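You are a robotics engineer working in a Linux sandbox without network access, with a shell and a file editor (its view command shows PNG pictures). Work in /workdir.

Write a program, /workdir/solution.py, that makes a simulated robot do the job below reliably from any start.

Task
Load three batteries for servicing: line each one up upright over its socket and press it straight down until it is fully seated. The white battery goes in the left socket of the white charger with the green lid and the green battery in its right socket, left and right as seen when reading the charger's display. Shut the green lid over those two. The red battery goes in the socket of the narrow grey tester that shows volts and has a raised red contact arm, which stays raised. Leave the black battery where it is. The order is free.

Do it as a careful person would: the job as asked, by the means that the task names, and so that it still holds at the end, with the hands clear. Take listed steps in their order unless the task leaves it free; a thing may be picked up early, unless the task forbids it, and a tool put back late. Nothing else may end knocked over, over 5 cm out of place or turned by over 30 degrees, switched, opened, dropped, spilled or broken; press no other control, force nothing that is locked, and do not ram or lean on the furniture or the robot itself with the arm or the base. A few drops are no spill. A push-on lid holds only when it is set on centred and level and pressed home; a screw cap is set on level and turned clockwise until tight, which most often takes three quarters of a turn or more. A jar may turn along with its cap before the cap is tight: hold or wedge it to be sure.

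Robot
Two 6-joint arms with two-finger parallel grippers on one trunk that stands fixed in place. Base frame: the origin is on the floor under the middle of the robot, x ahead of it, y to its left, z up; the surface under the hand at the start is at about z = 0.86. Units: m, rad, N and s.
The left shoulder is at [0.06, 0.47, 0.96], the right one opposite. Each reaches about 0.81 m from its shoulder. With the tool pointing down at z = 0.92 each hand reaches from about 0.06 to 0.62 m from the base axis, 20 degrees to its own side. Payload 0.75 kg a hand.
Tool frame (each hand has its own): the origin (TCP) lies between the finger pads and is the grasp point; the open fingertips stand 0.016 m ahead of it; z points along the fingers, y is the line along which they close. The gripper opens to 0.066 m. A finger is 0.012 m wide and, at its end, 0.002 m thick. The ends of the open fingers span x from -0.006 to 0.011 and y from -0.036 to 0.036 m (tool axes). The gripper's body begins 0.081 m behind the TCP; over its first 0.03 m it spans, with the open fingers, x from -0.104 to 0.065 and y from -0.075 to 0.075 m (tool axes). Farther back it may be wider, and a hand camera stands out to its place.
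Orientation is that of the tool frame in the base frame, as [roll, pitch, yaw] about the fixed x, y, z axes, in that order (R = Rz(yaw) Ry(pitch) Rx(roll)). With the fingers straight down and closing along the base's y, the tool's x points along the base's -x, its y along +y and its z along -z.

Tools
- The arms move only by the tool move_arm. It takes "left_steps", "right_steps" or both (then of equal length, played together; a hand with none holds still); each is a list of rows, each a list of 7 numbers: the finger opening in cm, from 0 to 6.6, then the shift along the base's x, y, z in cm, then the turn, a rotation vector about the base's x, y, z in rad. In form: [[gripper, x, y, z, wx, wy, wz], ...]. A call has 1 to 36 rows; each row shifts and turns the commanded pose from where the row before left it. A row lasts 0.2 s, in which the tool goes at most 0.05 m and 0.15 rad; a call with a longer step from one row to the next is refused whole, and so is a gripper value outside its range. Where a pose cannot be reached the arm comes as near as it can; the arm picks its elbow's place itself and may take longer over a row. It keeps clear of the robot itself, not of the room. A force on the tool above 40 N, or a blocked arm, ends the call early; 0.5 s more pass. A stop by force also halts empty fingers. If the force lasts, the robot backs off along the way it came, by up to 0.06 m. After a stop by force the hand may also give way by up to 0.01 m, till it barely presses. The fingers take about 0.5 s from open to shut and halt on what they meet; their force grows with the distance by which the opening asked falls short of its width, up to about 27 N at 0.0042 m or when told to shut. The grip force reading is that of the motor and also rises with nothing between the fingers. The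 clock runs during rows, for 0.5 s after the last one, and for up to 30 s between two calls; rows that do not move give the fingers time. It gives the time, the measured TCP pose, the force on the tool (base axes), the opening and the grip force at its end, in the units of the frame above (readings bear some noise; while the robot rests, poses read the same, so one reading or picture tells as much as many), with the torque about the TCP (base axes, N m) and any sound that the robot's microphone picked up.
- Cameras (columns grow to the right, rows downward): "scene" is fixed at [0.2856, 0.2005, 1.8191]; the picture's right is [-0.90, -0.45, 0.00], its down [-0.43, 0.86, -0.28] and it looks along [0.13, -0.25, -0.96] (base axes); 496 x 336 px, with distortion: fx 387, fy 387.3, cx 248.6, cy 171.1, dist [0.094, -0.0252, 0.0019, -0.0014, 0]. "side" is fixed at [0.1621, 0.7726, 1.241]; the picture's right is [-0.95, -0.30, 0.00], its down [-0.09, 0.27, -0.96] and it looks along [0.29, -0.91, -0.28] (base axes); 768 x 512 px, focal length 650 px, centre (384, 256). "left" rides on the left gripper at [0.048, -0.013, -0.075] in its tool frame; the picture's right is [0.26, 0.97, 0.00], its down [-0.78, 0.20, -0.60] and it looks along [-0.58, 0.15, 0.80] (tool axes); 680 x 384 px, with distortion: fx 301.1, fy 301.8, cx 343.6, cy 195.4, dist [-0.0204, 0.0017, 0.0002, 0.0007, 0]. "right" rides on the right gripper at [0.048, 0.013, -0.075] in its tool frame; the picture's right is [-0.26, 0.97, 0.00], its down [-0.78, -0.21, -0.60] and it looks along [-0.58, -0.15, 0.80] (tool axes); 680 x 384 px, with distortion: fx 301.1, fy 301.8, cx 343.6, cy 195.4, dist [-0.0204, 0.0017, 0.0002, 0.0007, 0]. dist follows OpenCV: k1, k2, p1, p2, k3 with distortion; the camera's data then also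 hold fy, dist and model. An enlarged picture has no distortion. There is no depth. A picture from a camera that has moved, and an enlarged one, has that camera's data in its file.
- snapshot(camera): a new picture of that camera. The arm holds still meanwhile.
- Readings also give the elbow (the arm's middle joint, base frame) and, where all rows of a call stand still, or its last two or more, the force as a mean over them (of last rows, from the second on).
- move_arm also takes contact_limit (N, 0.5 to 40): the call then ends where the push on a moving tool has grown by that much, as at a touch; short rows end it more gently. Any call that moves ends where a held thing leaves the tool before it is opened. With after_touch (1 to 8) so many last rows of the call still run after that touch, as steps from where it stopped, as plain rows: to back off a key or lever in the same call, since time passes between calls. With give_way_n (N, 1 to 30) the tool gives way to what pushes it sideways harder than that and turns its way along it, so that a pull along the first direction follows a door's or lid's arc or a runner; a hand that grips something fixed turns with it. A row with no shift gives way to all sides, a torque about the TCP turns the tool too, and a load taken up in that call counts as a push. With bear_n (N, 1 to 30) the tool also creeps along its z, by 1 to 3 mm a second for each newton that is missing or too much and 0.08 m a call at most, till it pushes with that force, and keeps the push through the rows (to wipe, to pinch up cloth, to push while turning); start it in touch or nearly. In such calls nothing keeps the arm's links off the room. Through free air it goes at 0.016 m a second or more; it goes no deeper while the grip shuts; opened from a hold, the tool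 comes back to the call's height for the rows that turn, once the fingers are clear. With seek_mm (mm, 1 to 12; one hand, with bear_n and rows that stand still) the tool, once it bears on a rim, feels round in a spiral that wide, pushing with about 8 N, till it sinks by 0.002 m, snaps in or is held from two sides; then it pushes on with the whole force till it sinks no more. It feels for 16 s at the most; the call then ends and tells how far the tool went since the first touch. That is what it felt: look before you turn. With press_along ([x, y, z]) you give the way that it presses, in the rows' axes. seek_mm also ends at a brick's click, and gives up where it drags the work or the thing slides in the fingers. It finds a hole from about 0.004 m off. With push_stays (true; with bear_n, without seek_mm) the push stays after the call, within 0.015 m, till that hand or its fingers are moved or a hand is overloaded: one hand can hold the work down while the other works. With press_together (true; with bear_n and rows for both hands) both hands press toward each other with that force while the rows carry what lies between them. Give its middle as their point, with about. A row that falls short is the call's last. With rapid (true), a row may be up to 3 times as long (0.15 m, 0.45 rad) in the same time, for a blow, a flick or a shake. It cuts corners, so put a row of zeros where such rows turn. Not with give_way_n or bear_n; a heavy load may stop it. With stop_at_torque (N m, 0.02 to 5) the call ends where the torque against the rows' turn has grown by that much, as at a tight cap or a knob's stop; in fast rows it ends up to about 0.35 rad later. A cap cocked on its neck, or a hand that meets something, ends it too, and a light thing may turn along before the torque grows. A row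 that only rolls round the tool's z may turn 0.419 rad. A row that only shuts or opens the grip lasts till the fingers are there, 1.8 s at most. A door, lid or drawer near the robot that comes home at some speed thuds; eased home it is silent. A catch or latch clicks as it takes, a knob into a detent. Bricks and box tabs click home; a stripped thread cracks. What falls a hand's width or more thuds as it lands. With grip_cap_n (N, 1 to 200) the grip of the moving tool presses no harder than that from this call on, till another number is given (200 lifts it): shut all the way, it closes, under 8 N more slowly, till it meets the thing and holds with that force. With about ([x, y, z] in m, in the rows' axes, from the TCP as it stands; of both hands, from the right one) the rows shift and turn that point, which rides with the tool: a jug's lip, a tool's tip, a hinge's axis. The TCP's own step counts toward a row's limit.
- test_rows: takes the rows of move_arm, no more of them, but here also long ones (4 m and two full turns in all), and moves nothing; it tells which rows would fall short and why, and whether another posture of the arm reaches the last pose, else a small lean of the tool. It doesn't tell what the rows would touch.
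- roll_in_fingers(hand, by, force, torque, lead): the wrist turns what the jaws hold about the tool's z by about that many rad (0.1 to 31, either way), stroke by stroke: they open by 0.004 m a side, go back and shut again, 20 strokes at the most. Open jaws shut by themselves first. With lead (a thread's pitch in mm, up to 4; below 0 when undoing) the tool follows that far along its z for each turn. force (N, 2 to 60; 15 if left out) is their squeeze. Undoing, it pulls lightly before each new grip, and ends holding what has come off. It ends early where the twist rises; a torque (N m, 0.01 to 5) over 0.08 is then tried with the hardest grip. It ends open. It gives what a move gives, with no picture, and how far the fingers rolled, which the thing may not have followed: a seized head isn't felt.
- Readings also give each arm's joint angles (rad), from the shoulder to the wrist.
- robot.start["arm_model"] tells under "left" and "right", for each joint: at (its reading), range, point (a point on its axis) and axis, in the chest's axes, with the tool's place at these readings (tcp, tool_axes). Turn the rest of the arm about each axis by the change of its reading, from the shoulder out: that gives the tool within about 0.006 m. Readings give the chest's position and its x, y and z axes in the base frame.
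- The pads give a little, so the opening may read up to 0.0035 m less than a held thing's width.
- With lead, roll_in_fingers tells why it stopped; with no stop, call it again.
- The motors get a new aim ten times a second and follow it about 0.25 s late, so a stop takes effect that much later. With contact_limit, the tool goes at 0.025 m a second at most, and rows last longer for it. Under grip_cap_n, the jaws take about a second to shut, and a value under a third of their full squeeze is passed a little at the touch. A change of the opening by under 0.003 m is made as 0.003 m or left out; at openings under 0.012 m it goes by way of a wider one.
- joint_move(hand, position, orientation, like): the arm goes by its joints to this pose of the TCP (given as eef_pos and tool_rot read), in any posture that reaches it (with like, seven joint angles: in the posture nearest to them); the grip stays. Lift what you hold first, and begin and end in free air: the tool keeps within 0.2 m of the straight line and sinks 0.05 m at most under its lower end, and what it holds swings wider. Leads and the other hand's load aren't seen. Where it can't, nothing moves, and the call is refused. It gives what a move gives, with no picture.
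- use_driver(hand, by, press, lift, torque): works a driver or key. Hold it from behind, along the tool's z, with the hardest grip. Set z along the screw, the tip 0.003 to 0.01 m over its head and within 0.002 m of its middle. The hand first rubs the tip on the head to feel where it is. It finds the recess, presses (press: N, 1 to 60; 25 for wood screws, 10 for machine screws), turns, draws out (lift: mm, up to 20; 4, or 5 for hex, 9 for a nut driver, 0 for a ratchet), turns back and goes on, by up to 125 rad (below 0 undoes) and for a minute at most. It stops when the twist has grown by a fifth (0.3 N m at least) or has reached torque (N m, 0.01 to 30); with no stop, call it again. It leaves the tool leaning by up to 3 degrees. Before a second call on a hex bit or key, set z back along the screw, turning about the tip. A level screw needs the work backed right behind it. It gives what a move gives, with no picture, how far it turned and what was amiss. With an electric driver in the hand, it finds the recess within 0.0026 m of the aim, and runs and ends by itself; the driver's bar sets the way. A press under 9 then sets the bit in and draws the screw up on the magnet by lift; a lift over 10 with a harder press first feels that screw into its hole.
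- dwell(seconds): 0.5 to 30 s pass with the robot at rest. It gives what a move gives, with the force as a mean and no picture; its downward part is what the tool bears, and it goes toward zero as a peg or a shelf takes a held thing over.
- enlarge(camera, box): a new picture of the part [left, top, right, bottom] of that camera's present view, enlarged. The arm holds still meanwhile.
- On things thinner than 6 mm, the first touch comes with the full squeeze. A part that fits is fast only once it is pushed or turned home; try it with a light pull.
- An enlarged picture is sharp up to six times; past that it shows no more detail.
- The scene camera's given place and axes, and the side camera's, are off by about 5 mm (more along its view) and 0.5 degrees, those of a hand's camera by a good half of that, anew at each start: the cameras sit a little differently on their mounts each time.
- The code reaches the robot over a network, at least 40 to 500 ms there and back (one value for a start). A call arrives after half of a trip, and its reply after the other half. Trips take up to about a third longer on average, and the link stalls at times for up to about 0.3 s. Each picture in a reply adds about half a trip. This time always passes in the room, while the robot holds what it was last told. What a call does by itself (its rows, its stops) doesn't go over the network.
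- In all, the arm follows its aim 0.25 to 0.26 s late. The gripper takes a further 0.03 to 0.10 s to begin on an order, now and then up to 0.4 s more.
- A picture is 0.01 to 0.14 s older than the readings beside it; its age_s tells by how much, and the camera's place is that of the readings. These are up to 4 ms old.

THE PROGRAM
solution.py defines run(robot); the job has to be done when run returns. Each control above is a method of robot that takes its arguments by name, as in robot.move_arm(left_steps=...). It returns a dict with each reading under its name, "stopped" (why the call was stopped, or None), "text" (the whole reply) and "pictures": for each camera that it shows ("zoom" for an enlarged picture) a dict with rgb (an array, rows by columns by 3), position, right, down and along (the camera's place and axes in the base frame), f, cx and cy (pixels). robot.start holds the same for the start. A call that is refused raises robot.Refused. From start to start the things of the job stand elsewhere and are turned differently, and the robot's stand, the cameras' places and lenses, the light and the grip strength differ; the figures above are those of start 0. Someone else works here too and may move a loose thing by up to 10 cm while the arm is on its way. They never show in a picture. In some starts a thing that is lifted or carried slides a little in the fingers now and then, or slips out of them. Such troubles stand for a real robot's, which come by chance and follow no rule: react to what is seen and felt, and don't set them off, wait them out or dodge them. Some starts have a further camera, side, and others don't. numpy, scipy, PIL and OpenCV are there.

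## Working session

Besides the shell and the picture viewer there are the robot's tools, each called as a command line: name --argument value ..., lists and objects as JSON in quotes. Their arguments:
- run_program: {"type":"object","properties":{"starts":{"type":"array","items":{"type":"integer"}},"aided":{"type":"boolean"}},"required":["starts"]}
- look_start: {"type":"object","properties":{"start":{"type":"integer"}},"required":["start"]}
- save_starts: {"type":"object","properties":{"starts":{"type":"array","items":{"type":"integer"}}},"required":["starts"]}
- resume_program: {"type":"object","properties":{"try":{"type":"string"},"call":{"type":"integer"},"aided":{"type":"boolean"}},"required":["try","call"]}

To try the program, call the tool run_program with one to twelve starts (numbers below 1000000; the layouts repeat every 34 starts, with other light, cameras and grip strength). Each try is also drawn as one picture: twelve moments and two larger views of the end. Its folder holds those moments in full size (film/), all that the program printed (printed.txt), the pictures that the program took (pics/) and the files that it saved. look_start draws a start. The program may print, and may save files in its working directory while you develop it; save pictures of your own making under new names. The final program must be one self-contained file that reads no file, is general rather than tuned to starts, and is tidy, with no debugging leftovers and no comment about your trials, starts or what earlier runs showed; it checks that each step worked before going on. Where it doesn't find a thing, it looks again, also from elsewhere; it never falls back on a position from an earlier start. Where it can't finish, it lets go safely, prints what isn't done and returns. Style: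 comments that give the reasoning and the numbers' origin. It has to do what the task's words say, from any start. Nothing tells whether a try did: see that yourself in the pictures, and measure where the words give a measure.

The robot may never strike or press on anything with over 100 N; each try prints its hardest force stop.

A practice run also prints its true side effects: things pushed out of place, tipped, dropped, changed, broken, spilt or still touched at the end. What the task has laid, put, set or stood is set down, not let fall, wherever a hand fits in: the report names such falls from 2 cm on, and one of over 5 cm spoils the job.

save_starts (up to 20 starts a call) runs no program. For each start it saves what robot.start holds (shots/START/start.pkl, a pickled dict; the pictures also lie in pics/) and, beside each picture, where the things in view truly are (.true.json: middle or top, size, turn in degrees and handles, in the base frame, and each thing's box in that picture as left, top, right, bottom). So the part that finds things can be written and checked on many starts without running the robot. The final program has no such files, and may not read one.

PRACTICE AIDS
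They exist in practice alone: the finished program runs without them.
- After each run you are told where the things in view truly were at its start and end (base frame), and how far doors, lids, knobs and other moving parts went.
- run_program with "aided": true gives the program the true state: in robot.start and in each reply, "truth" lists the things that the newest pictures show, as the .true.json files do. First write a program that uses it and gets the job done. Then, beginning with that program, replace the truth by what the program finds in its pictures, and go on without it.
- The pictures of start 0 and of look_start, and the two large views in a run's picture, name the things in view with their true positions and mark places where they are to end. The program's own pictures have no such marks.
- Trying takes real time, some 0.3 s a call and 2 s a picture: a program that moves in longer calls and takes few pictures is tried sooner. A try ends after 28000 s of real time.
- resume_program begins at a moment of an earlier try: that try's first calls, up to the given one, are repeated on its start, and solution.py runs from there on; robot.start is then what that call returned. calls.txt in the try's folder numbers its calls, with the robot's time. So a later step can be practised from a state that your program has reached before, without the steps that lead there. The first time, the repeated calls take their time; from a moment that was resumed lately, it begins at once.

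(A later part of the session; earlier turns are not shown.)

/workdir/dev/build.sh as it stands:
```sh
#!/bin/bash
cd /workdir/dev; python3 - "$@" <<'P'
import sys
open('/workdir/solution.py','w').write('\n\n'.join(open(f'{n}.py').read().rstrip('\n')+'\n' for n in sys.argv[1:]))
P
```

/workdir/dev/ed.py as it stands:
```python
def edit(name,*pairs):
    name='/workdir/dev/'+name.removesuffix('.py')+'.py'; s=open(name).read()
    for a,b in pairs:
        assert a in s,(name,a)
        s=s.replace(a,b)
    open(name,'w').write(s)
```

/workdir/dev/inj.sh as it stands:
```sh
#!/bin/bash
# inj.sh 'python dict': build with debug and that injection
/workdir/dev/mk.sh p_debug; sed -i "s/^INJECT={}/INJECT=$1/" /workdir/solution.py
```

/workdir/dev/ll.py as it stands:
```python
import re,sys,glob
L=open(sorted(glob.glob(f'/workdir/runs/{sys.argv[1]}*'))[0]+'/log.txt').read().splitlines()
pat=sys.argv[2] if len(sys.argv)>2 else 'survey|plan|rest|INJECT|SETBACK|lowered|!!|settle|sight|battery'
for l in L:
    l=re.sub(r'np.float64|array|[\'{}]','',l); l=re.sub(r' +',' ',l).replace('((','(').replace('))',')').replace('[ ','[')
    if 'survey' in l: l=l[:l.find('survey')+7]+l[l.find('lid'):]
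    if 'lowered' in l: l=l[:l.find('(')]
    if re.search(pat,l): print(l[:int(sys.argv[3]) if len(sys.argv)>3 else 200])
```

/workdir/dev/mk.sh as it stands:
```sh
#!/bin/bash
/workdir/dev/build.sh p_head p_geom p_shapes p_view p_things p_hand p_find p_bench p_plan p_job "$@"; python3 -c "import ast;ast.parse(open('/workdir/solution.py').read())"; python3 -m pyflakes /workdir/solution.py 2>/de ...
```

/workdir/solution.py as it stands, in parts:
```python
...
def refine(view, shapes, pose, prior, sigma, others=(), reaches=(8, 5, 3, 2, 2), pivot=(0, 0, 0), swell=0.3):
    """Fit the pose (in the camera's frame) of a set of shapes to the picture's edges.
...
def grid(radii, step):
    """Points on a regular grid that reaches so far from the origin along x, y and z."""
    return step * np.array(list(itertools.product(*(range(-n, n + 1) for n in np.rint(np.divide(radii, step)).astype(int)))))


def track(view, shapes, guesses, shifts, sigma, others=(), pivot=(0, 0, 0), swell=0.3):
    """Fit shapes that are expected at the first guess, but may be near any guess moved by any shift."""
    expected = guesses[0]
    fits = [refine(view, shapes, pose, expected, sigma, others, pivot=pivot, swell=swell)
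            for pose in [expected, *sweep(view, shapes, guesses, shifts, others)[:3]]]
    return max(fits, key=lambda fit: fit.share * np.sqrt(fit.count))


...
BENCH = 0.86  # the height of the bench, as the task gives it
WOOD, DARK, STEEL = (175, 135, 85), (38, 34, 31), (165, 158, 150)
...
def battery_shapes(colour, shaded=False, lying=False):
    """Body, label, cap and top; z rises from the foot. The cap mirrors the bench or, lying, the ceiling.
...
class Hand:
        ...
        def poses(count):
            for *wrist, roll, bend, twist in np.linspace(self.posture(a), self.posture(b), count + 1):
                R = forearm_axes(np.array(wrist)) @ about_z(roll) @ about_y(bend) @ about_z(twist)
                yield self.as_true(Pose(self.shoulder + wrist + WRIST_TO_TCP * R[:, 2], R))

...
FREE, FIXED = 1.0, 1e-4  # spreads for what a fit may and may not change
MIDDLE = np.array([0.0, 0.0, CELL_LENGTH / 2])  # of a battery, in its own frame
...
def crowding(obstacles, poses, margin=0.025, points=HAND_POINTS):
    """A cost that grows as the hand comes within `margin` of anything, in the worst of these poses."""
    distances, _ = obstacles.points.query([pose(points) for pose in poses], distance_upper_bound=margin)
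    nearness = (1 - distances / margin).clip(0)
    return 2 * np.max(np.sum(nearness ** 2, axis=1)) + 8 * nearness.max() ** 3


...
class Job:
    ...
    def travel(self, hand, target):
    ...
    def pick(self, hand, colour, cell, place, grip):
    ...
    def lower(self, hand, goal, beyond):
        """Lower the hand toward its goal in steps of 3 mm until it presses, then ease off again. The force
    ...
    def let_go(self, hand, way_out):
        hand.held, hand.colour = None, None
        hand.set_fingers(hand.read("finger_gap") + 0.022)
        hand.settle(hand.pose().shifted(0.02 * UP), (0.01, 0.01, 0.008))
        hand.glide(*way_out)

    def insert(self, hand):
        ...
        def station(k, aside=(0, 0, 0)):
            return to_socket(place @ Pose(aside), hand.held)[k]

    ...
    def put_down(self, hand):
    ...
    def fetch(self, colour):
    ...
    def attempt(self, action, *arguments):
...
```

```bash
cd /workdir/dev && python3 - <<'E'
from ed import edit
edit('p_head',('import collections\n','''"""Load the white and green batteries into the charger and the red one into the tester, then shut the lid.

A socket leaves a battery 2 mm a side, while the hands' readings are off by up to 2 cm. So everything is
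found by fitting the outlines of simple solids to the edges in a picture. The scene camera tells where
things are and checks each step; a hand's own camera then tells where that hand is relative to them, again
and again as it comes nearer. Touch tells when a battery is down.

The job goes in rounds: survey the bench, then do one step. Whatever goes wrong ends only its round, so
that a battery that has been moved, or has slipped and fallen over, is simply found and fetched anew.
"""
import collections
'''))
edit('p_find',('FREE, FIXED = 1.0, 1e-4  # spreads for what a fit may and may not change','FIXED = 1e-4  # the spread of what a fit may not change'),
('''            fit = refine(view, shapes, pose, pose, (0.01, 0.01, 0.004, 0.01, 0.01, FIXED), others, (5, 3, 2, 2), MIDDLE)
''','''            fit = refine(view, shapes, pose, pose, (0.01, 0.01, 0.004, 0.01, 0.01, FIXED), others,
                         (5, 3, 2, 2), MIDDLE)
'''))
edit('p_view',('''    return step * np.array(list(itertools.product(*(range(-n, n + 1) for n in np.rint(np.divide(radii, step)).astype(int)))))
''','''    counts = np.rint(np.divide(radii, step)).astype(int)
    return step * np.array(list(itertools.product(*(range(-n, n + 1) for n in counts))))
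'''),
('''    too narrow. Gives the pose, the share of the outline found within 1.5 pixels of it, and the number
    of outline points.
''','''    too narrow. Gives the pose, the share of the outline found within 1.5 pixels of it, and the number
    of outline points. Chance edges (grain, print, shadows) make up a share of about a third, and the
    thing itself one of 0.6 to 0.95; the limits at which fits are accepted lie between these.
'''),
('''        warmth = np.log(''','''        # Wood is redder than it is green, and greener than it is blue: WOOD has 0.25 and 0.44 here.
        warmth = np.log('''),
('''        red, green = (g < -0.2''','''        # These limits lie about halfway between the tones of the bench and those of each sleeve.
        red, green = (g < -0.2'''))
edit('p_plan',('''        options.append((crowding(obstacles, across, 0.045, points) + 10 * height + 300 * max(0, 0.055 - lowest), corners))
''','''        # 55 mm clears a standing battery, even one that no camera has seen.
        cost = crowding(obstacles, across, 0.045, points) + 10 * height + 300 * max(0, 0.055 - lowest)
        options.append((cost, corners))
'''),
('''# and `held` its pose in the tool's frame.
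''','''# and `held` its pose in the tool's frame. Costs only rank the choices: about 1 is a mild drawback,
# 10 and more a detour or a tight squeeze.
'''))
edit('p_job',('''        fit = track(view, battery_shapes(colour, shaded=True), [eye @ cell.pose], grid([2.5 * spread] * 3, spread / 3),
                    [spread] * 3 + [0.015, 0.015, FIXED], others, MIDDLE, swell=1.0)
''','''        shifts, sigma = grid([2.5 * spread] * 3, spread / 3), [spread] * 3 + [0.015, 0.015, FIXED]
        fit = track(view, battery_shapes(colour, shaded=True), [eye @ cell.pose], shifts, sigma, others, MIDDLE, 1.0)
'''),
('''            print("Not done: the lid is not shut." if step == "lid" else f"Not done: the {step} battery is not loaded.")
''','''            print("Not done:", "the lid is not shut." if step == "lid" else f"the {step} battery is not loaded.")
'''),
('''    def pick(self, hand, colour, cell, place, grip):
''','''    def pick(self, hand, colour, cell, place, grip):
        """Close in on the battery, looking at each station, then grip it and lift it."""
'''),
('''    def let_go(self, hand, way_out):
''','''    def let_go(self, hand, way_out):
        """Open by 11 mm a side, which keeps the fingers off a neighbour, and rise before drawing back."""
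'''),
('''    def insert(self, hand):
''','''    def insert(self, hand):
        """Line the held battery up over its socket and press it straight down onto the floor."""
'''),
('''            if self.lower(hand, station(3, aside), 0.008) < 0.012 and''','''            # The rim would stop it 22 mm over the floor, so anything under about half of that is inside.
            if self.lower(hand, station(3, aside), 0.008) < 0.012 and'''),
('''    def put_down(self, hand):
''','''    def put_down(self, hand):
        """Set the held battery down on a free part of the bench."""
'''),
('''    def fetch(self, colour):
''','''    def fetch(self, colour):
        """Pick this battery up, and give the hand that holds it. One seen from straight above is believed
        at about 0.15, and at 0.4 of that for each time that a hand has failed to see it."""
'''),
('''    def travel(self, hand, target):
''','''    def travel(self, hand, target):
        """Up, across over everything on the bench, and down."""
'''),
('''        for _ in range(30):
            if not self.finished:''','''        # Five rounds do the job if nothing goes wrong, and a fallen battery costs up to three more.
        for _ in range(30):
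            if not self.finished:'''),
('''    def attempt(self, action, *arguments):
''','''    def attempt(self, action, *arguments):
        """After a setback nothing is taken for granted: batteries may lie, and the hands sight anew."""
'''))
E
cd .. && dev/mk.sh && awk 'length>118{print FNR": "length}' solution.py; python3 - <<'E'
import numpy as np
W=np.array([175,135,85.]); print(np.log((W[:2]+5)/(W[1:]+5)))
for c in [(190,178,162),(52,100,42),(150,35,25),(35,31,27)]:
    r=np.array(c)/W; t=r-r[0]*np.array([0,1,1]); print(c,t.round(2),(t/t[0]).round(2))
E
```

```text
[0.25131443 0.44183275]
(190, 178, 162) [1.09 0.23 0.82] [1.   0.21 0.76]
(52, 100, 42) [0.3  0.44 0.2 ] [1.   1.49 0.66]
(150, 35, 25) [ 0.86 -0.6  -0.56] [ 1.   -0.7  -0.66]
(35, 31, 27) [0.2  0.03 0.12] [1.   0.15 0.59]
```

```bash
cd /workdir/dev && python3 - <<'E'
from ed import edit
edit('p_view',('''        # These limits lie about halfway between the tones of the bench and those of each sleeve.
''','''        # The limits lie a third of the way or less from the bench's tones to a sleeve's, since blur mixes
        # the bench into anything so thin; black is what is darker than the bench's deepest shadows.
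'''))
edit('p_debug',("if k==when or when=='across'","if k==when or when=='high' and (poses[-1]@h.held).p[2]>BENCH+.06 or when=='across'"))
E
cd .. && dev/inj.sh "dict(drop=dict(white=('high',.7),green=('high',1.),red=(1,1.)))" && grep "^INJECT=" solution.py
```

```text
INJECT=dict(drop=dict(white=('high',.7),green=('high',1.),red=(1,1.)))
```

run_program --starts '[0,1,4,6,7,13,28,109]' --aided true

```text
start 0: the program ran to its end; ended at 1572 s after 560 calls; force stops 0; side effects: none; picture: runs/023_start0/film.png
truly, at the start (base frame, m): rechargeable battery middle [0.463, 0.021, 0.885], turned -122.0 degrees; battery charger first well top [0.57, 0.03, 0.882], turned -90.0 degrees; rechargeable battery middle [0.478, -0.166, 0.885], turned -158.0 degrees; battery charger second well top [0.57, -0.03, 0.882], turned -90.0 degrees; battery charger lid middle [0.619, 0.0, 0.97], turned to 100.2 degrees (shut 0.0, open 105.0); alkaline battery middle [0.449, 0.305, 0.885], turned 50.0 degrees; battery tester well top [0.47, 0.17, 0.882], turned -90.0 degrees; light bulb middle [0.408, -0.24, 0.917], turned 90.0 degrees; alkaline battery middle [0.34, -0.02, 0.885], turned 90.0 degrees; battery tester test button middle [0.432, 0.142, 0.885], slid to -0.0 (shut 0.0, open 0.003); battery tester contact lid middle [0.518, 0.17, 0.97], turned to 100.1 degrees (shut 0.0, open 105.0); battery tester middle [0.45, 0.17, 0.898], turned -90.0 degrees; light bulb middle [0.408, -0.335, 0.917], turned 90.0 degrees; bulb stand middle [0.408, -0.335, 0.871], turned -90.0 degrees; light bulb middle [0.408, -0.43, 0.917], turned 90.0 degrees; battery charger middle [0.55, 0.0, 0.896], turned -90.0 degrees
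truly, at the end (base frame, m): rechargeable battery middle [0.493, 0.032, 0.907], turned -122.0 degrees; battery charger first well top [0.57, 0.03, 0.882], turned -90.0 degrees; rechargeable battery middle [0.568, -0.031, 0.907], turned -97.0 degrees; battery charger second well top [0.57, -0.03, 0.882], turned -90.0 degrees; battery charger lid middle [0.619, 0.0, 0.97], turned to 100.8 degrees (shut 0.0, open 105.0); alkaline battery middle [0.467, 0.172, 0.907], turned 59.0 degrees; battery tester well top [0.469, 0.171, 0.882], turned -90.0 degrees; light bulb middle [0.408, -0.24, 0.917], turned 90.0 degrees; light bulb middle [0.408, -0.335, 0.917], turned 90.0 degrees; alkaline battery middle [0.34, -0.02, 0.885], turned 90.0 degrees; battery tester test button middle [0.431, 0.142, 0.885], slid to -0.0 (shut 0.0, open 0.003); bulb stand middle [0.408, -0.335, 0.871], turned -90.0 degrees; light bulb middle [0.408, -0.43, 0.917], turned 90.0 degrees; battery tester middle [0.449, 0.171, 0.898], turned -90.0 degrees; battery tester contact lid middle [0.52, 0.171, 0.97], turned to 105.0 degrees (shut 0.0, open 105.0)
truly, parts that move: battery charger lid turns from 0 (shut) to 105 (open) degrees: 100.2 at the start, 100.2 to 100.8 on the way, 100.8 at the end; battery tester test button slides from 0 (shut) to 3 (open) mm: -0 at the start, -0 to -0 on the way, -0 at the end; battery tester contact lid turns from 0 (shut) to 105 (open) degrees: 100.1 at the start, 100.1 to 105 on the way, 105 at the end; drive eraser start button slides from 0 (shut) to 3 (open) mm: -0 at the start, -0 to -0 on the way, -0 at the end; drive eraser drawer slides from 0 (shut) to 170 (open) mm: 0 at the start, 0 to 0 on the way, 0 at the end; bulb tester test button slides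 from 0 (shut) to 3 (open) mm: -0 at the start, -0 to -0 on the way, -0 at the end; slide scanner scan button slides from 0 (shut) to 3 (open) mm: -0 at the start, -0 to -0 on the way, -0 at the end; disc polisher lid turns from 0 (shut) to 105 (open) degrees: -0 at the start, -0 to -0 on the way, -0 at the end
Setback: the battery has slipped out of the left hand.
Setback: the battery has slipped out of the right hand.
Setback: the battery has slipped out of the left hand.
Setback: the white battery is not to be seen.
Setback: no hand reaches the white battery.
Setback: the white battery is not to be seen.
Setback: the white battery is not to be seen.
Setback: the white battery is not to be seen.
Setback: the white battery is not where it was.
Setback: the white battery is not to be seen.
Not done: the white battery is not loaded.
Not done: the lid is not shut.

start 1: the program ran to its end; ended at 603 s after 406 calls; force stops 0; side effects: cell tipped; cell was pushed out of place; picture: runs/023_start1/film.png
truly, at the start (base frame, m): rechargeable battery middle [0.438, 0.026, 0.885], turned 162.0 degrees; battery charger first well top [0.57, 0.03, 0.882], turned -90.0 degrees; rechargeable battery middle [0.388, -0.128, 0.885], turned -116.0 degrees; battery charger second well top [0.57, -0.03, 0.882], turned -90.0 degrees; battery charger lid middle [0.619, 0.0, 0.97], turned to 100.2 degrees (shut 0.0, open 105.0); alkaline battery middle [0.469, 0.338, 0.885], turned 104.0 degrees; battery tester well top [0.47, 0.17, 0.882], turned -90.0 degrees; alkaline battery middle [0.34, -0.02, 0.885], turned 90.0 degrees; battery tester contact lid middle [0.518, 0.17, 0.97], turned to 100.1 degrees (shut 0.0, open 105.0); battery tester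 test button middle [0.432, 0.142, 0.885], slid to -0.0 (shut 0.0, open 0.003); light bulb middle [0.408, -0.24, 0.917], turned 90.0 degrees; battery tester middle [0.45, 0.17, 0.898], turned -90.0 degrees; light bulb middle [0.408, -0.335, 0.917], turned 90.0 degrees; drive eraser start button middle [0.653, 0.23, 1.003], slid to -0.0 (shut 0.0, open 0.003); bulb stand middle [0.408, -0.335, 0.871], turned -90.0 degrees; battery charger middle [0.55, 0.0, 0.896], turned -90.0 degrees
truly, at the end (base frame, m): rechargeable battery middle [0.57, 0.031, 0.907], turned 1.0 degrees; battery charger first well top [0.57, 0.03, 0.882], turned -90.0 degrees; rechargeable battery middle [0.571, -0.031, 0.907], turned -110.0 degrees; battery charger second well top [0.57, -0.03, 0.882], turned -90.0 degrees; battery charger lid middle [0.578, 0.0, 0.937], turned to 0.4 degrees (shut 0.0, open 105.0); alkaline battery middle [0.472, 0.169, 0.907], turned 91.0 degrees; battery tester well top [0.47, 0.17, 0.882], turned -90.0 degrees; light bulb middle [0.408, -0.24, 0.917], turned 90.0 degrees; alkaline battery middle [0.314, -0.039, 0.867], turned 126.0 degrees; light bulb middle [0.408, -0.335, 0.917], turned 90.0 degrees; battery tester test button middle [0.432, 0.142, 0.885], slid to -0.0 (shut 0.0, open 0.003); bulb stand middle [0.408, -0.335, 0.871], turned -90.0 degrees; light bulb middle [0.408, -0.43, 0.917], turned 90.0 degrees; battery tester middle [0.45, 0.17, 0.898], turned -90.0 degrees; battery tester contact lid middle [0.518, 0.17, 0.97], turned to 100.2 degrees (shut 0.0, open 105.0)
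truly, parts that move: battery charger lid turns from 0 (shut) to 105 (open) degrees: 100.2 at the start, 0.4 to 101 on the way, 0.4 at the end; battery tester contact lid turns from 0 (shut) to 105 (open) degrees: 100.1 at the start, 100.1 to 100.2 on the way, 100.2 at the end; battery tester test button slides from 0 (shut) to 3 (open) mm: -0 at the start, -0 to -0 on the way, -0 at the end; drive eraser start button slides from 0 (shut) to 3 (open) mm: -0 at the start, -0 to -0 on the way, -0 at the end; drive eraser drawer slides from 0 (shut) to 170 (open) mm: 0 at the start, 0 to 0 on the way, 0 at the end; bulb tester test button slides from 0 (shut) to 3 (open) mm: -0 at the start, -0 to -0 on the way, -0 at the end
Setback: the battery has slipped out of the left hand.
Setback: the battery has slipped out of the right hand.
Setback: the battery has slipped out of the left hand.

start 4: the program ran to its end; ended at 1073 s after 509 calls; force stops 0; side effects: none; picture: runs/023_start4/film.png
truly, at the start (base frame, m): rechargeable battery middle [0.39, -0.131, 0.885], turned -97.0 degrees; battery charger first well top [0.57, -0.12, 0.882], turned -90.0 degrees; rechargeable battery middle [0.373, -0.258, 0.885], turned -144.0 degrees; battery charger second well top [0.57, -0.18, 0.882], turned -90.0 degrees; battery charger lid middle [0.619, -0.15, 0.97], turned to 100.2 degrees (shut 0.0, open 105.0); alkaline battery middle [0.359, 0.09, 0.885], turned -163.0 degrees; battery tester well top [0.47, 0.02, 0.882], turned -90.0 degrees; light bulb middle [0.408, -0.39, 0.917], turned 90.0 degrees; alkaline battery middle [0.34, -0.17, 0.885], turned 90.0 degrees; battery tester contact lid middle [0.518, 0.02, 0.97], turned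 to 100.1 degrees (shut 0.0, open 105.0); battery tester test button middle [0.432, -0.008, 0.885], slid to -0.0 (shut 0.0, open 0.003); battery tester middle [0.45, 0.02, 0.898], turned -90.0 degrees; light bulb middle [0.408, -0.485, 0.917], turned 90.0 degrees; bulb stand middle [0.408, -0.485, 0.871], turned -90.0 degrees; battery charger middle [0.55, -0.15, 0.896], turned -90.0 degrees; hard drive middle [0.378, 0.335, 0.873], turned -90.0 degrees
truly, at the end (base frame, m): rechargeable battery middle [0.568, -0.122, 0.907], turned -105.0 degrees; battery charger first well top [0.57, -0.12, 0.882], turned -90.0 degrees; rechargeable battery middle [0.568, -0.182, 0.907], turned -176.0 degrees; battery charger second well top [0.57, -0.18, 0.882], turned -90.0 degrees; battery charger lid middle [0.578, -0.15, 0.937], turned to 0.4 degrees (shut 0.0, open 105.0); alkaline battery middle [0.468, 0.023, 0.907], turned -139.0 degrees; battery tester well top [0.469, 0.021, 0.882], turned -90.0 degrees; alkaline battery middle [0.34, -0.17, 0.885], turned 90.0 degrees; hard drive middle [0.378, 0.335, 0.873], turned -90.0 degrees; light bulb middle [0.408, -0.39, 0.917], turned 90.0 degrees
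truly, parts that move: battery charger lid turns from 0 (shut) to 105 (open) degrees: 100.2 at the start, 0.4 to 101.2 on the way, 0.4 at the end; battery tester contact lid turns from 0 (shut) to 105 (open) degrees: 100.1 at the start, 100.1 to 105 on the way, 105 at the end; battery tester test button slides from 0 (shut) to 3 (open) mm: -0 at the start, -0 to -0 on the way, -0 at the end; drive eraser start button slides from 0 (shut) to 3 (open) mm: -0 at the start, -0 to -0 on the way, -0 at the end; drive eraser drawer slides from 0 (shut) to 170 (open) mm: 0 at the start, 0 to 0 on the way, 0 at the end; bulb tester test button slides from 0 (shut) to 3 (open) mm: -0 at the start, -0 to -0 on the way, -0 at the end; slide scanner scan button slides from 0 (shut) to 3 (open) mm: -0 at the start, -0 to -0 on the way, -0 at the end; slide scanner drawer slides from 0 (shut) to 90 (open) mm: 0 at the start, 0 to 0 on the way, 0 at the end
Setback: the battery has slipped out of the right hand.
Setback: the battery has slipped out of the right hand.
Setback: the battery has slipped out of the left hand.
Setback: the green battery is not to be seen.
Setback: the green battery is not to be seen.
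Setback: the green battery is not to be seen.

start 6: the program ran to its end; ended at 718 s after 340 calls; force stops 0; side effects: none; picture: runs/023_start6/film.png
truly, at the start (base frame, m): rechargeable battery middle [0.372, -0.094, 0.885], turned 34.0 degrees; battery charger first well top [0.57, -0.12, 0.882], turned -90.0 degrees; rechargeable battery middle [0.371, -0.219, 0.885], turned -73.0 degrees; battery charger second well top [0.57, -0.18, 0.882], turned -90.0 degrees; battery charger lid middle [0.619, -0.15, 0.97], turned to 100.2 degrees (shut 0.0, open 105.0); alkaline battery middle [0.486, 0.226, 0.885], turned -114.0 degrees; battery tester well top [0.47, 0.02, 0.882], turned -90.0 degrees; alkaline battery middle [0.34, -0.17, 0.885], turned 90.0 degrees; battery tester contact lid middle [0.518, 0.02, 0.97], turned to 100.1 degrees (shut 0.0, open 105.0); battery tester test button middle [0.432, -0.008, 0.885], slid to -0.0 (shut 0.0, open 0.003); battery tester middle [0.45, 0.02, 0.898], turned -90.0 degrees; light bulb middle [0.408, -0.39, 0.917], turned 90.0 degrees; battery charger middle [0.55, -0.15, 0.896], turned -90.0 degrees; hard drive middle [0.378, 0.335, 0.873], turned -90.0 degrees; light bulb middle [0.408, -0.485, 0.917], turned 90.0 degrees; drive eraser start button middle [0.653, 0.08, 1.003], slid to -0.0 (shut 0.0, open 0.003)
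truly, at the end (base frame, m): rechargeable battery middle [0.57, -0.12, 0.907], turned 8.0 degrees; battery charger first well top [0.57, -0.12, 0.882], turned -90.0 degrees; rechargeable battery middle [0.569, -0.181, 0.907], turned 12.0 degrees; battery charger second well top [0.57, -0.18, 0.882], turned -90.0 degrees; battery charger lid middle [0.578, -0.15, 0.937], turned to 0.4 degrees (shut 0.0, open 105.0); alkaline battery middle [0.469, 0.021, 0.907], turned 152.0 degrees; battery tester well top [0.47, 0.02, 0.882], turned -90.0 degrees; alkaline battery middle [0.34, -0.17, 0.885], turned 90.0 degrees; hard drive middle [0.378, 0.335, 0.873], turned -90.0 degrees; light bulb middle [0.408, -0.39, 0.917], turned 90.0 degrees; battery tester test button middle [0.432, -0.008, 0.885], slid to -0.0 (shut 0.0, open 0.003)
truly, parts that move: battery charger lid turns from 0 (shut) to 105 (open) degrees: 100.2 at the start, 0.4 to 101 on the way, 0.4 at the end; battery tester contact lid turns from 0 (shut) to 105 (open) degrees: 100.1 at the start, 100.1 to 100.6 on the way, 100.6 at the end; battery tester test button slides from 0 (shut) to 3 (open) mm: -0 at the start, -0 to -0 on the way, -0 at the end; drive eraser start button slides from 0 (shut) to 3 (open) mm: -0 at the start, -0 to -0 on the way, -0 at the end; drive eraser drawer slides from 0 (shut) to 170 (open) mm: 0 at the start, 0 to 0 on the way, 0 at the end; bulb tester test button slides from 0 (shut) to 3 (open) mm: -0 at the start, -0 to -0 on the way, -0 at the end
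Setback: the battery has slipped out of the right hand.
Setback: the battery has slipped out of the right hand.
Setback: the battery has slipped out of the left hand.
Setback: the battery has slipped out of the right hand.

start 7: the program ran to its end; ended at 489 s after 301 calls; force stops 0; side effects: none; picture: runs/023_start7/film.png
truly, at the start (base frame, m): rechargeable battery middle [0.439, -0.029, 0.885], turned 90.0 degrees; battery charger first well top [0.57, -0.02, 0.882], turned -90.0 degrees; rechargeable battery middle [0.464, -0.237, 0.885], turned 96.0 degrees; battery charger second well top [0.57, -0.08, 0.882], turned -90.0 degrees; battery charger lid middle [0.619, -0.05, 0.97], turned to 100.2 degrees (shut 0.0, open 105.0); alkaline battery middle [0.432, 0.217, 0.885], turned -142.0 degrees; battery tester well top [0.47, 0.12, 0.882], turned -90.0 degrees; light bulb middle [0.408, -0.29, 0.917], turned 90.0 degrees; alkaline battery middle [0.34, -0.07, 0.885], turned 90.0 degrees; battery tester test button middle [0.432, 0.092, 0.885], slid to -0.0 (shut 0.0, open 0.003); battery tester contact lid middle [0.518, 0.12, 0.97], turned to 100.1 degrees (shut 0.0, open 105.0); battery tester middle [0.45, 0.12, 0.898], turned -90.0 degrees; light bulb middle [0.408, -0.385, 0.917], turned 90.0 degrees; bulb stand middle [0.408, -0.385, 0.871], turned -90.0 degrees; battery charger middle [0.55, -0.05, 0.896], turned -90.0 degrees; light bulb middle [0.408, -0.48, 0.917], turned 90.0 degrees
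truly, at the end (base frame, m): rechargeable battery middle [0.57, -0.021, 0.907], turned 34.0 degrees; battery charger first well top [0.57, -0.02, 0.882], turned -90.0 degrees; rechargeable battery middle [0.57, -0.081, 0.907], turned 175.0 degrees; battery charger second well top [0.57, -0.08, 0.882], turned -90.0 degrees; battery charger lid middle [0.578, -0.05, 0.937], turned to 0.4 degrees (shut 0.0, open 105.0); alkaline battery middle [0.471, 0.12, 0.907], turned -125.0 degrees; battery tester well top [0.47, 0.12, 0.882], turned -90.0 degrees; alkaline battery middle [0.34, -0.07, 0.885], turned 90.0 degrees; light bulb middle [0.408, -0.29, 0.917], turned 90.0 degrees; light bulb middle [0.408, -0.385, 0.917], turned 90.0 degrees; battery tester test button middle [0.432, 0.092, 0.885], slid to -0.0 (shut 0.0, open 0.003); battery tester middle [0.45, 0.12, 0.898], turned -90.0 degrees; hard drive middle [0.378, 0.435, 0.873], turned -90.0 degrees; battery tester contact lid middle [0.518, 0.12, 0.97], turned to 100.3 degrees (shut 0.0, open 105.0); bulb stand middle [0.408, -0.385, 0.871], turned -90.0 degrees
truly, parts that move: battery charger lid turns from 0 (shut) to 105 (open) degrees: 100.2 at the start, 0.4 to 100.8 on the way, 0.4 at the end; battery tester test button slides from 0 (shut) to 3 (open) mm: -0 at the start, -0 to -0 on the way, -0 at the end; battery tester contact lid turns from 0 (shut) to 105 (open) degrees: 100.1 at the start, 100.1 to 100.3 on the way, 100.3 at the end; bulb tester test button slides from 0 (shut) to 3 (open) mm: -0 at the start, -0 to -0 on the way, -0 at the end; drive eraser start button slides from 0 (shut) to 3 (open) mm: -0 at the start, -0 to -0 on the way, -0 at the end; drive eraser drawer slides from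 0 (shut) to 170 (open) mm: 0 at the start, 0 to 0 on the way, 0 at the end
Setback: the battery has slipped out of the right hand.
Setback: the battery has slipped out of the right hand.
Setback: the battery has slipped out of the left hand.

start 13: the program ran to its end; ended at 572 s after 384 calls; force stops 0; side effects: none; picture: runs/023_start13/film.png
truly, at the start (base frame, m): rechargeable battery middle [0.508, -0.131, 0.885], turned 180.0 degrees; battery charger first well top [0.62, -0.12, 0.882], turned -90.0 degrees; rechargeable battery middle [0.462, -0.296, 0.885], turned 89.0 degrees; battery charger second well top [0.62, -0.18, 0.882], turned -90.0 degrees; battery charger lid middle [0.669, -0.15, 0.97], turned to 100.2 degrees (shut 0.0, open 105.0); alkaline battery middle [0.495, 0.176, 0.885], turned 14.0 degrees; battery tester well top [0.52, 0.02, 0.882], turned -90.0 degrees; alkaline battery middle [0.39, -0.17, 0.885], turned 90.0 degrees; battery tester test button middle [0.482, -0.008, 0.885], slid to -0.0 (shut 0.0, open 0.003); light bulb middle [0.458, -0.39, 0.917], turned 90.0 degrees; battery tester contact lid middle [0.568, 0.02, 0.97], turned to 100.1 degrees (shut 0.0, open 105.0); battery tester middle [0.5, 0.02, 0.898], turned -90.0 degrees; light bulb middle [0.458, -0.485, 0.917], turned 90.0 degrees; hard drive middle [0.428, 0.335, 0.873], turned -90.0 degrees; battery charger middle [0.6, -0.15, 0.896], turned -90.0 degrees; bulb stand middle [0.458, -0.485, 0.871], turned -90.0 degrees
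truly, at the end (base frame, m): rechargeable battery middle [0.619, -0.12, 0.907], turned -54.0 degrees; battery charger first well top [0.62, -0.12, 0.882], turned -90.0 degrees; rechargeable battery middle [0.622, -0.18, 0.907], turned 138.0 degrees; battery charger second well top [0.62, -0.18, 0.882], turned -90.0 degrees; battery charger lid middle [0.628, -0.15, 0.937], turned to 0.4 degrees (shut 0.0, open 105.0); alkaline battery middle [0.522, 0.018, 0.907], turned 22.0 degrees; battery tester well top [0.52, 0.02, 0.882], turned -90.0 degrees; alkaline battery middle [0.39, -0.17, 0.885], turned 90.0 degrees
truly, parts that move: battery charger lid turns from 0 (shut) to 105 (open) degrees: 100.2 at the start, 0.4 to 102 on the way, 0.4 at the end; battery tester test button slides from 0 (shut) to 3 (open) mm: -0 at the start, -0 to -0 on the way, -0 at the end; battery tester contact lid turns from 0 (shut) to 105 (open) degrees: 100.1 at the start, 100.1 to 100.3 on the way, 100.3 at the end; drive eraser start button slides from 0 (shut) to 3 (open) mm: -0 at the start, -0 to -0 on the way, -0 at the end; drive eraser drawer slides from 0 (shut) to 170 (open) mm: 0 at the start, 0 to 0 on the way, 0 at the end; bulb tester test button slides from 0 (shut) to 3 (open) mm: -0 at the start, -0 to -0 on the way, -0 at the end
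Setback: the battery has slipped out of the right hand.
Setback: the battery has slipped out of the right hand.
Setback: the battery has slipped out of the left hand.

start 28: the program ran to its end; ended at 385 s after 286 calls; force stops 0; side effects: none; picture: runs/023_start28/film.png
truly, at the start (base frame, m): rechargeable battery middle [0.47, -0.037, 0.885], turned -31.0 degrees; battery charger first well top [0.62, -0.07, 0.882], turned -90.0 degrees; rechargeable battery middle [0.485, -0.164, 0.885], turned -31.0 degrees; battery charger second well top [0.62, -0.13, 0.882], turned -90.0 degrees; battery charger lid middle [0.669, -0.1, 0.97], turned to 100.2 degrees (shut 0.0, open 105.0); alkaline battery middle [0.432, 0.291, 0.885], turned -109.0 degrees; battery tester well top [0.52, 0.07, 0.882], turned -90.0 degrees; alkaline battery middle [0.39, -0.12, 0.885], turned 90.0 degrees; battery tester test button middle [0.482, 0.042, 0.885], slid to -0.0 (shut 0.0, open 0.003); battery tester contact lid middle [0.568, 0.07, 0.97], turned to 100.1 degrees (shut 0.0, open 105.0); battery tester middle [0.5, 0.07, 0.898], turned -90.0 degrees; light bulb middle [0.458, -0.34, 0.917], turned 90.0 degrees; hard drive middle [0.428, 0.385, 0.873], turned -90.0 degrees; light bulb middle [0.458, -0.435, 0.917], turned 90.0 degrees; battery charger middle [0.6, -0.1, 0.896], turned -90.0 degrees; drive eraser start button middle [0.703, 0.13, 1.003], slid to -0.0 (shut 0.0, open 0.003)
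truly, at the end (base frame, m): rechargeable battery middle [0.618, -0.07, 0.907], turned -42.0 degrees; battery charger first well top [0.62, -0.07, 0.882], turned -90.0 degrees; rechargeable battery middle [0.55, -0.105, 0.889], turned -45.0 degrees; battery charger second well top [0.62, -0.13, 0.882], turned -90.0 degrees; battery charger lid middle [0.671, -0.099, 0.97], turned to 105.0 degrees (shut 0.0, open 105.0); alkaline battery middle [0.52, 0.069, 0.907], turned 112.0 degrees; battery tester well top [0.52, 0.07, 0.882], turned -90.0 degrees; alkaline battery middle [0.39, -0.12, 0.885], turned 90.0 degrees; light bulb middle [0.458, -0.34, 0.917], turned 90.0 degrees; hard drive middle [0.428, 0.385, 0.873], turned -90.0 degrees
truly, parts that move: battery charger lid turns from 0 (shut) to 105 (open) degrees: 100.2 at the start, 100.2 to 105 on the way, 105 at the end; battery tester test button slides from 0 (shut) to 3 (open) mm: -0 at the start, -0 to -0 on the way, -0 at the end; battery tester contact lid turns from 0 (shut) to 105 (open) degrees: 100.1 at the start, 100.1 to 100.4 on the way, 100.4 at the end; drive eraser start button slides from 0 (shut) to 3 (open) mm: -0 at the start, -0 to -0 on the way, -0 at the end; drive eraser drawer slides from 0 (shut) to 170 (open) mm: 0 at the start, 0 to 0 on the way, 0 at the end; bulb tester test button slides from 0 (shut) to 3 (open) mm: -0 at the start, -0 to -0 on the way, -0 at the end
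Setback: the battery has slipped out of the right hand.
Setback: the battery has slipped out of the right hand.
Setback: the battery has slipped out of the left hand.
Setback: no hand reaches the green battery.
Setback: no hand reaches the green battery.
Setback: no hand reaches the green battery.
Setback: no hand reaches the green battery.
Setback: no hand reaches the green battery.
Setback: no hand reaches the green battery.
Setback: no hand reaches the green battery.
Not done: the green battery is not loaded.
Not done: the lid is not shut.

start 109: the program ran to its end; ended at 490 s after 298 calls; force stops 0; side effects: none; picture: runs/023_start109/film.png
truly, at the start (base frame, m): rechargeable battery middle [0.439, -0.029, 0.885], turned 90.0 degrees; battery charger first well top [0.57, -0.02, 0.882], turned -90.0 degrees; rechargeable battery middle [0.464, -0.237, 0.885], turned 96.0 degrees; battery charger second well top [0.57, -0.08, 0.882], turned -90.0 degrees; battery charger lid middle [0.619, -0.05, 0.97], turned to 100.2 degrees (shut 0.0, open 105.0); alkaline battery middle [0.432, 0.217, 0.885], turned -142.0 degrees; battery tester well top [0.47, 0.12, 0.882], turned -90.0 degrees; light bulb middle [0.408, -0.29, 0.917], turned 90.0 degrees; alkaline battery middle [0.34, -0.07, 0.885], turned 90.0 degrees; battery tester test button middle [0.432, 0.092, 0.885], slid to -0.0 (shut 0.0, open 0.003); battery tester contact lid middle [0.518, 0.12, 0.97], turned to 100.1 degrees (shut 0.0, open 105.0); battery tester middle [0.45, 0.12, 0.898], turned -90.0 degrees; light bulb middle [0.408, -0.385, 0.917], turned 90.0 degrees; bulb stand middle [0.408, -0.385, 0.871], turned -90.0 degrees; battery charger middle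 [0.55, -0.05, 0.896], turned -90.0 degrees; light bulb middle [0.408, -0.48, 0.917], turned 90.0 degrees
truly, at the end (base frame, m): rechargeable battery middle [0.571, -0.019, 0.907], turned 32.0 degrees; battery charger first well top [0.57, -0.02, 0.882], turned -90.0 degrees; rechargeable battery middle [0.568, -0.082, 0.907], turned 175.0 degrees; battery charger second well top [0.57, -0.08, 0.882], turned -90.0 degrees; battery charger lid middle [0.578, -0.05, 0.937], turned to 0.4 degrees (shut 0.0, open 105.0); alkaline battery middle [0.469, 0.122, 0.907], turned -132.0 degrees; battery tester well top [0.47, 0.12, 0.882], turned -90.0 degrees; alkaline battery middle [0.34, -0.07, 0.885], turned 90.0 degrees; light bulb middle [0.408, -0.29, 0.917], turned 90.0 degrees; battery tester test button middle [0.432, 0.092, 0.885], slid to -0.0 (shut 0.0, open 0.003); light bulb middle [0.408, -0.385, 0.917], turned 90.0 degrees; battery tester middle [0.45, 0.12, 0.898], turned -90.0 degrees; hard drive middle [0.378, 0.435, 0.873], turned -90.0 degrees; battery tester contact lid middle [0.518, 0.12, 0.97], turned to 100.3 degrees (shut 0.0, open 105.0)
truly, parts that move: battery charger lid turns from 0 (shut) to 105 (open) degrees: 100.2 at the start, 0.4 to 100.8 on the way, 0.4 at the end; battery tester test button slides from 0 (shut) to 3 (open) mm: -0 at the start, -0 to -0 on the way, -0 at the end; battery tester contact lid turns from 0 (shut) to 105 (open) degrees: 100.1 at the start, 100.1 to 100.3 on the way, 100.3 at the end; drive eraser start button slides from 0 (shut) to 3 (open) mm: -0 at the start, -0 to -0 on the way, -0 at the end; drive eraser drawer slides from 0 (shut) to 170 (open) mm: 0 at the start, 0 to 0 on the way, 0 at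 the end; bulb tester test button slides from 0 (shut) to 3 (open) mm: -0 at the start, -0 to -0 on the way, -0 at the end
Setback: the battery has slipped out of the right hand.
Setback: the battery has slipped out of the right hand.
Setback: the battery has slipped out of the left hand.
```

```bash
cd /workdir && for s in 1 4 6 28; do echo "== $s"; python3 dev/ll.py "023_start$s" 'survey|plan|rest|INJECT|SETBACK|!!' 190 | sed 's/stopped in row.*//' | cut -c1-190 | head -26; done
```

```text
== 1
[7] survey lid 100 [] white: ([429.2, 24.9]), 0.41, ), green: ([379.3, -129.9]), 0.79, ), red: ([459.4, 338. ]), 0.82, ), black: ([331. , -21.5]), 0.71, ) 4
[7] plan white left lean 40 heading -30 open 0.036 at 38 
[28] INJECT drop white [428.5 24.2 912. ]
[37] survey lid 100 [] white: ([427.9, 23.5]), 0.43, ), green: ([379.4, -129.9]), 0.86, ), red: ([459.4, 338. ]), 0.85, ), black: ([331.1, -21.6]), 0.74, ) 4
[37] plan green right lean 40 heading 7 open 0.036 at 38 
[52] INJECT drop green [502.6 -41.1 937.9]
[60] survey lid 100 [] white: ([422.2, 27.5]), 0.69, LYING), green: ([400.3, -0.3]), 0.65, LYING), red: ([459.4, 338. ]), 0.85, ), black: ([331. , -21.6]), 0.78, ) 4
[60] plan red left lean 15 heading -8 open 0.036 at 36 
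[73] INJECT drop red [454.6 339.6 901.3]
[82] survey lid 100 [] white: ([422.1, 27.5]), 0.72, LYING), green: ([400.3, -0.3]), 0.65, LYING), red: ([454.2, 338.7]), 0.8, ), black: ([331.1, -21.6]), 0.77, ) 4
[82] plan white left lean -55 heading -36 open 0.036 at 43 LYING
[96] rest white [351.7 82.5 867. ] axis [-86.6 -50. 0. ] hd 30
[123] survey lid 100 [] white: ([344.3, 84.7]), 0.68, LYING), green: ([400.3, -0.3]), 0.64, LYING), red: ([454.2, 338.7]), 0.84, ), black: ([331.1, -21.5]), 0.78, ) 4
[123] plan green right lean 105 heading 16 open 0.036 at 7 LYING
[137] rest green [421.7 -82.5 867. ] axis [-86.6 50. 0. ] hd 150
[175] survey lid 100 [] white: ([344.4, 84.8]), 0.73, LYING), green: ([418.7, -85.7]), 0.68, LYING), red: ([454.2, 338.7]), 0.85, ), black: ([331. , -21.6]), 0.79, ) 4
[175] plan red left lean 15 heading -8 open 0.036 at 36 
[223] survey lid 100 [red] white: ([344.4, 84.9]), 0.75, LYING), green: ([418.7, -85.7]), 0.68, LYING), black: ([331. , -21.5]), 0.8, ) 3
[223] plan white left lean 55 heading -150 open 0.036 at 43 LYING
[278] survey lid 100 [red, white] green: ([418.8, -85.7]), 0.68, LYING), black: ([331.1, -21.5]), 0.78, ) 2
[278] plan green right lean 55 heading 150 open 0.036 at 43 LYING
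[342] survey lid 100 [green, red, white] 0
[383] !! move_arm None heard: thud
[406] survey lid 0 [green, red, white] 0
== 4
[15] survey lid 100 [] white: ([401.8, -123.6]), 0.63, ), green: ([385.5, -254.3]), 0.01, ), red: ([371.4, 99.8]), 0.83, ), black: ([350.9, -162.8]), 0.41, ) 4
[15] plan white right lean 30 heading 25 open 0.036 at 37 
[31] INJECT drop white [479.2 -121. 935.3]
[47] survey lid 100 [] white: ([383.8, -251.7]), 0.36, ), green: ([479.1, -123.1]), 0.03, ), red: ([371.4, 99.8]), 0.85, ), black: ([351. , -160.6]), 0.17, ) 4
[67] plan green right lean 20 heading 24 open 0.036 at 36 
[82] INJECT drop green [381.9 -249. 921. ]
[98] survey lid 100 [] white: ([479.1, -123. ]), 0.63, ), green: ([383.1, -255.9]), 0.03, ), red: ([371.4, 99.8]), 0.86, ), black: ([350.9, -162.9]), 0.27, ) 4
[98] plan red left lean 25 heading -40 open 0.036 at 37 
[111] INJECT drop red [372.6 102.5 889.9]
[128] survey lid 100 [] white: ([479.1, -123. ]), 0.65, ), green: ([383.1, -255.8]), 0.01, ), red: ([373.4, 101.3]), 0.83, ), black: ([351.1, -160.7]), 0.16, ) 4
[128] plan white right lean 25 heading 0 open 0.036 at 37 
[187] survey lid 100 [white] green: ([383.1, -255.8]), 0.01, ), red: ([373.4, 101.3]), 0.85, ), black: ([351.1, -160.7]), 0.12, ) 3
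[230] survey lid 100 [white] green: ([383.1, -255.8]), 0.01, ), red: ([373.5, 101.4]), 0.87, ), black: ([351. , -160.8]), 0.11, ) 3
[230] plan red left lean 25 heading -40 open 0.036 at 37 
[284] survey lid 100 [red, white] green: ([383.1, -255.8]), 0.01, ), black: ([351.1, -160.6]), 0.09, ) 2
[328] survey lid 100 [red, white] green: ([383.1, -255.8]), 0.01, ), black: ([351. , -160.7]), 0.08, ) 2
[372] survey lid 100 [red, white] green: ([383.1, -255.8]), 0.0, ), black: ([350.8, -162.8]), 0.11, ) 2
[387] plan green right lean 20 heading 25 open 0.036 at 36 
[448] survey lid 100 [green, red, white] black: ([350.8, -162.8]), 0.14, ) 1
[509] survey lid 0 [green, red, white] black: ([350.8, -162.8]), 0.16, ) 1
== 6
[7] survey lid 100 [] white: ([375.8, -85.2]), 0.46, ), green: ([374.9, -210.3]), 0.79, ), red: ([489.8, 235.5]), 0.82, ), black: ([344.2, -161.3]), 0.61, ) 4
[7] plan white right lean 30 heading 41 open 0.036 at 37 
[22] INJECT drop white [464.4 -100.2 931.6]
[30] survey lid 100 [] white: ([464.5, -101.3]), 0.59, ), green: ([374.9, -210.3]), 0.83, ), red: ([489.8, 235.5]), 0.85, ), black: ([344.2, -161.3]), 0.63, ) 4
[30] plan green right lean 20 heading 50 open 0.036 at 36 
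[45] INJECT drop green [374.4 -210.5 919.8]
[53] survey lid 100 [] white: ([464.6, -101.2]), 0.6, ), green: ([370.2, -216.6]), 0.68, LYING), red: ([489.8, 235.5]), 0.86, ), black: ([344.2, -161.3]), 0.65, ) 4
[53] plan red left lean 25 heading 41 open 0.036 at 37 
[64] INJECT drop red [487.3 238.2 886.2]
[73] survey lid 100 [] white: ([464.5, -101.3]), 0.6, ), green: ([370.3, -216.5]), 0.69, LYING), red: ([483.3, 244.3]), 0.77, LYING), black: ([344.1, -161.3]), 0.64, ) 4
[73] plan white right lean 25 heading 2 open 0.036 at 37 
[121] survey lid 100 [white] green: ([370.2, -216.6]), 0.7, LYING), red: ([483.3, 244.3]), 0.78, LYING), black: ([344.3, -161.3]), 0.75, ) 3
[121] plan green right lean 55 heading -130 open 0.036 at 43 LYING
[130] !! move_arm 
[138] survey lid 100 [white] green: ([357.8, -231.3]), 0.74, LYING), red: ([483.3, 244.3]), 0.81, LYING), black: ([344.2, -161.3]), 0.67, ) 3
[138] plan red left lean 45 heading 45 open 0.066 at 25 LYING
[151] rest red [407.5 108.3 867. ] axis [50. 86.6 0. ] hd -31
[178] survey lid 100 [white] green: ([357.8, -231.2]), 0.75, LYING), red: ([410.2, 106.7]), 0.71, LYING), black: ([344.2, -161.3]), 0.66, ) 3
[178] plan green right lean 55 heading -132 open 0.036 at 43 LYING
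[233] survey lid 100 [green, white] red: ([410.2, 106.7]), 0.72, LYING), black: ([344.2, -161.2]), 0.67, ) 2
[289] survey lid 0 [green, white] red: ([410.2, 106.7]), 0.72, LYING), black: ([344.2, -161.3]), 0.69, ) 2
[289] plan red left lean 55 heading 61 open 0.036 at 43 LYING
[340] survey lid 0 [green, red, white] black: ([344.2, -161.3]), 0.69, ) 1
== 28
[10] survey lid 100 [] white: ([466.1, -31.6]), 0.4, ), green: ([481.3, -158.2]), 0.52, ), red: ([427.6, 297.2]), 0.88, ), black: ([386.7, -114.5]), 0.59, ) 4
[10] plan white right lean 45 heading 17 open 0.036 at 38 
[30] INJECT drop white [465.7 -30.2 914.7]
[41] survey lid 100 [] white: ([466.7, -29.7]), 0.48, ), green: ([481.4, -158.2]), 0.59, ), red: ([427.5, 297.2]), 0.89, ), black: ([386.8, -114.6]), 0.68, ) 4
[41] plan green right lean 35 heading 16 open 0.036 at 37 
[56] INJECT drop green [558.1 -135. 940.3]
[72] survey lid 100 [] white: ([466.7, -29.7]), 0.46, ), red: ([427.6, 297.1]), 0.91, ), black: ([386.7, -114.5]), 0.7, ) 3
[72] plan red left lean 25 heading 65 open 0.036 at 37 
[82] INJECT drop red [423.7 300.8 890.3]
[99] survey lid 100 [] white: ([466.7, -29.6]), 0.49, ), red: ([416.6, 303.2]), 0.77, LYING), black: ([386.7, -114.4]), 0.68, ) 3
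[99] plan white right lean 45 heading 17 open 0.036 at 38 
[155] survey lid 100 [white] green: ([698.8, -125.7]), 0.51, LYING), red: ([416.7, 303. ]), 0.76, LYING), black: ([386.7, -114.4]), 0.68, ) 3
[161] survey lid 100 [white] green: ([698.8, -125.6]), 0.53, LYING), red: ([416.7, 303. ]), 0.79, LYING), black: ([386.7, -114.4]), 0.69, ) 3
[161] plan red left lean 45 heading -109 open 0.066 at 25 LYING
[174] rest red [426.5 254.1 867. ] axis [-25.9 -96.6 0. ] hd -15
[201] survey lid 100 [white] green: ([698.7, -125.7]), 0.53, LYING), red: ([427.8, 254.7]), 0.54, LYING), black: ([386.7, -114.5]), 0.67, ) 3
[207] survey lid 100 [white] green: ([698.7, -125.6]), 0.42, LYING), red: ([427.8, 254.6]), 0.56, LYING), black: ([386.7, -114.5]), 0.69, ) 3
[207] plan red left lean 55 heading -105 open 0.036 at 43 LYING
[261] survey lid 100 [red, white] green: ([698.9, -125.6]), 0.52, LYING), black: ([386.7, -114.4]), 0.67, ) 2
[266] survey lid 100 [red, white] green: ([698.7, -125.7]), 0.52, LYING), black: ([386.7, -114.5]), 0.69, ) 2
[271] survey lid 100 [red, white] green: ([699. , -125.7]), 0.38, LYING), black: ([386.7, -114.5]), 0.69, ) 2
[276] survey lid 100 [red, white] green: ([698.8, -125.7]), 0.53, LYING), black: ([386.7, -114.4]), 0.68, ) 2
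[281] survey lid 100 [red, white] green: ([698.9, -125.7]), 0.54, LYING), black: ([386.7, -114.4]), 0.7, ) 2
[286] survey lid 100 [red, white] green: ([698.8, -125.7]), 0.54, LYING), black: ([386.7, -114.5]), 0.69, ) 2
```

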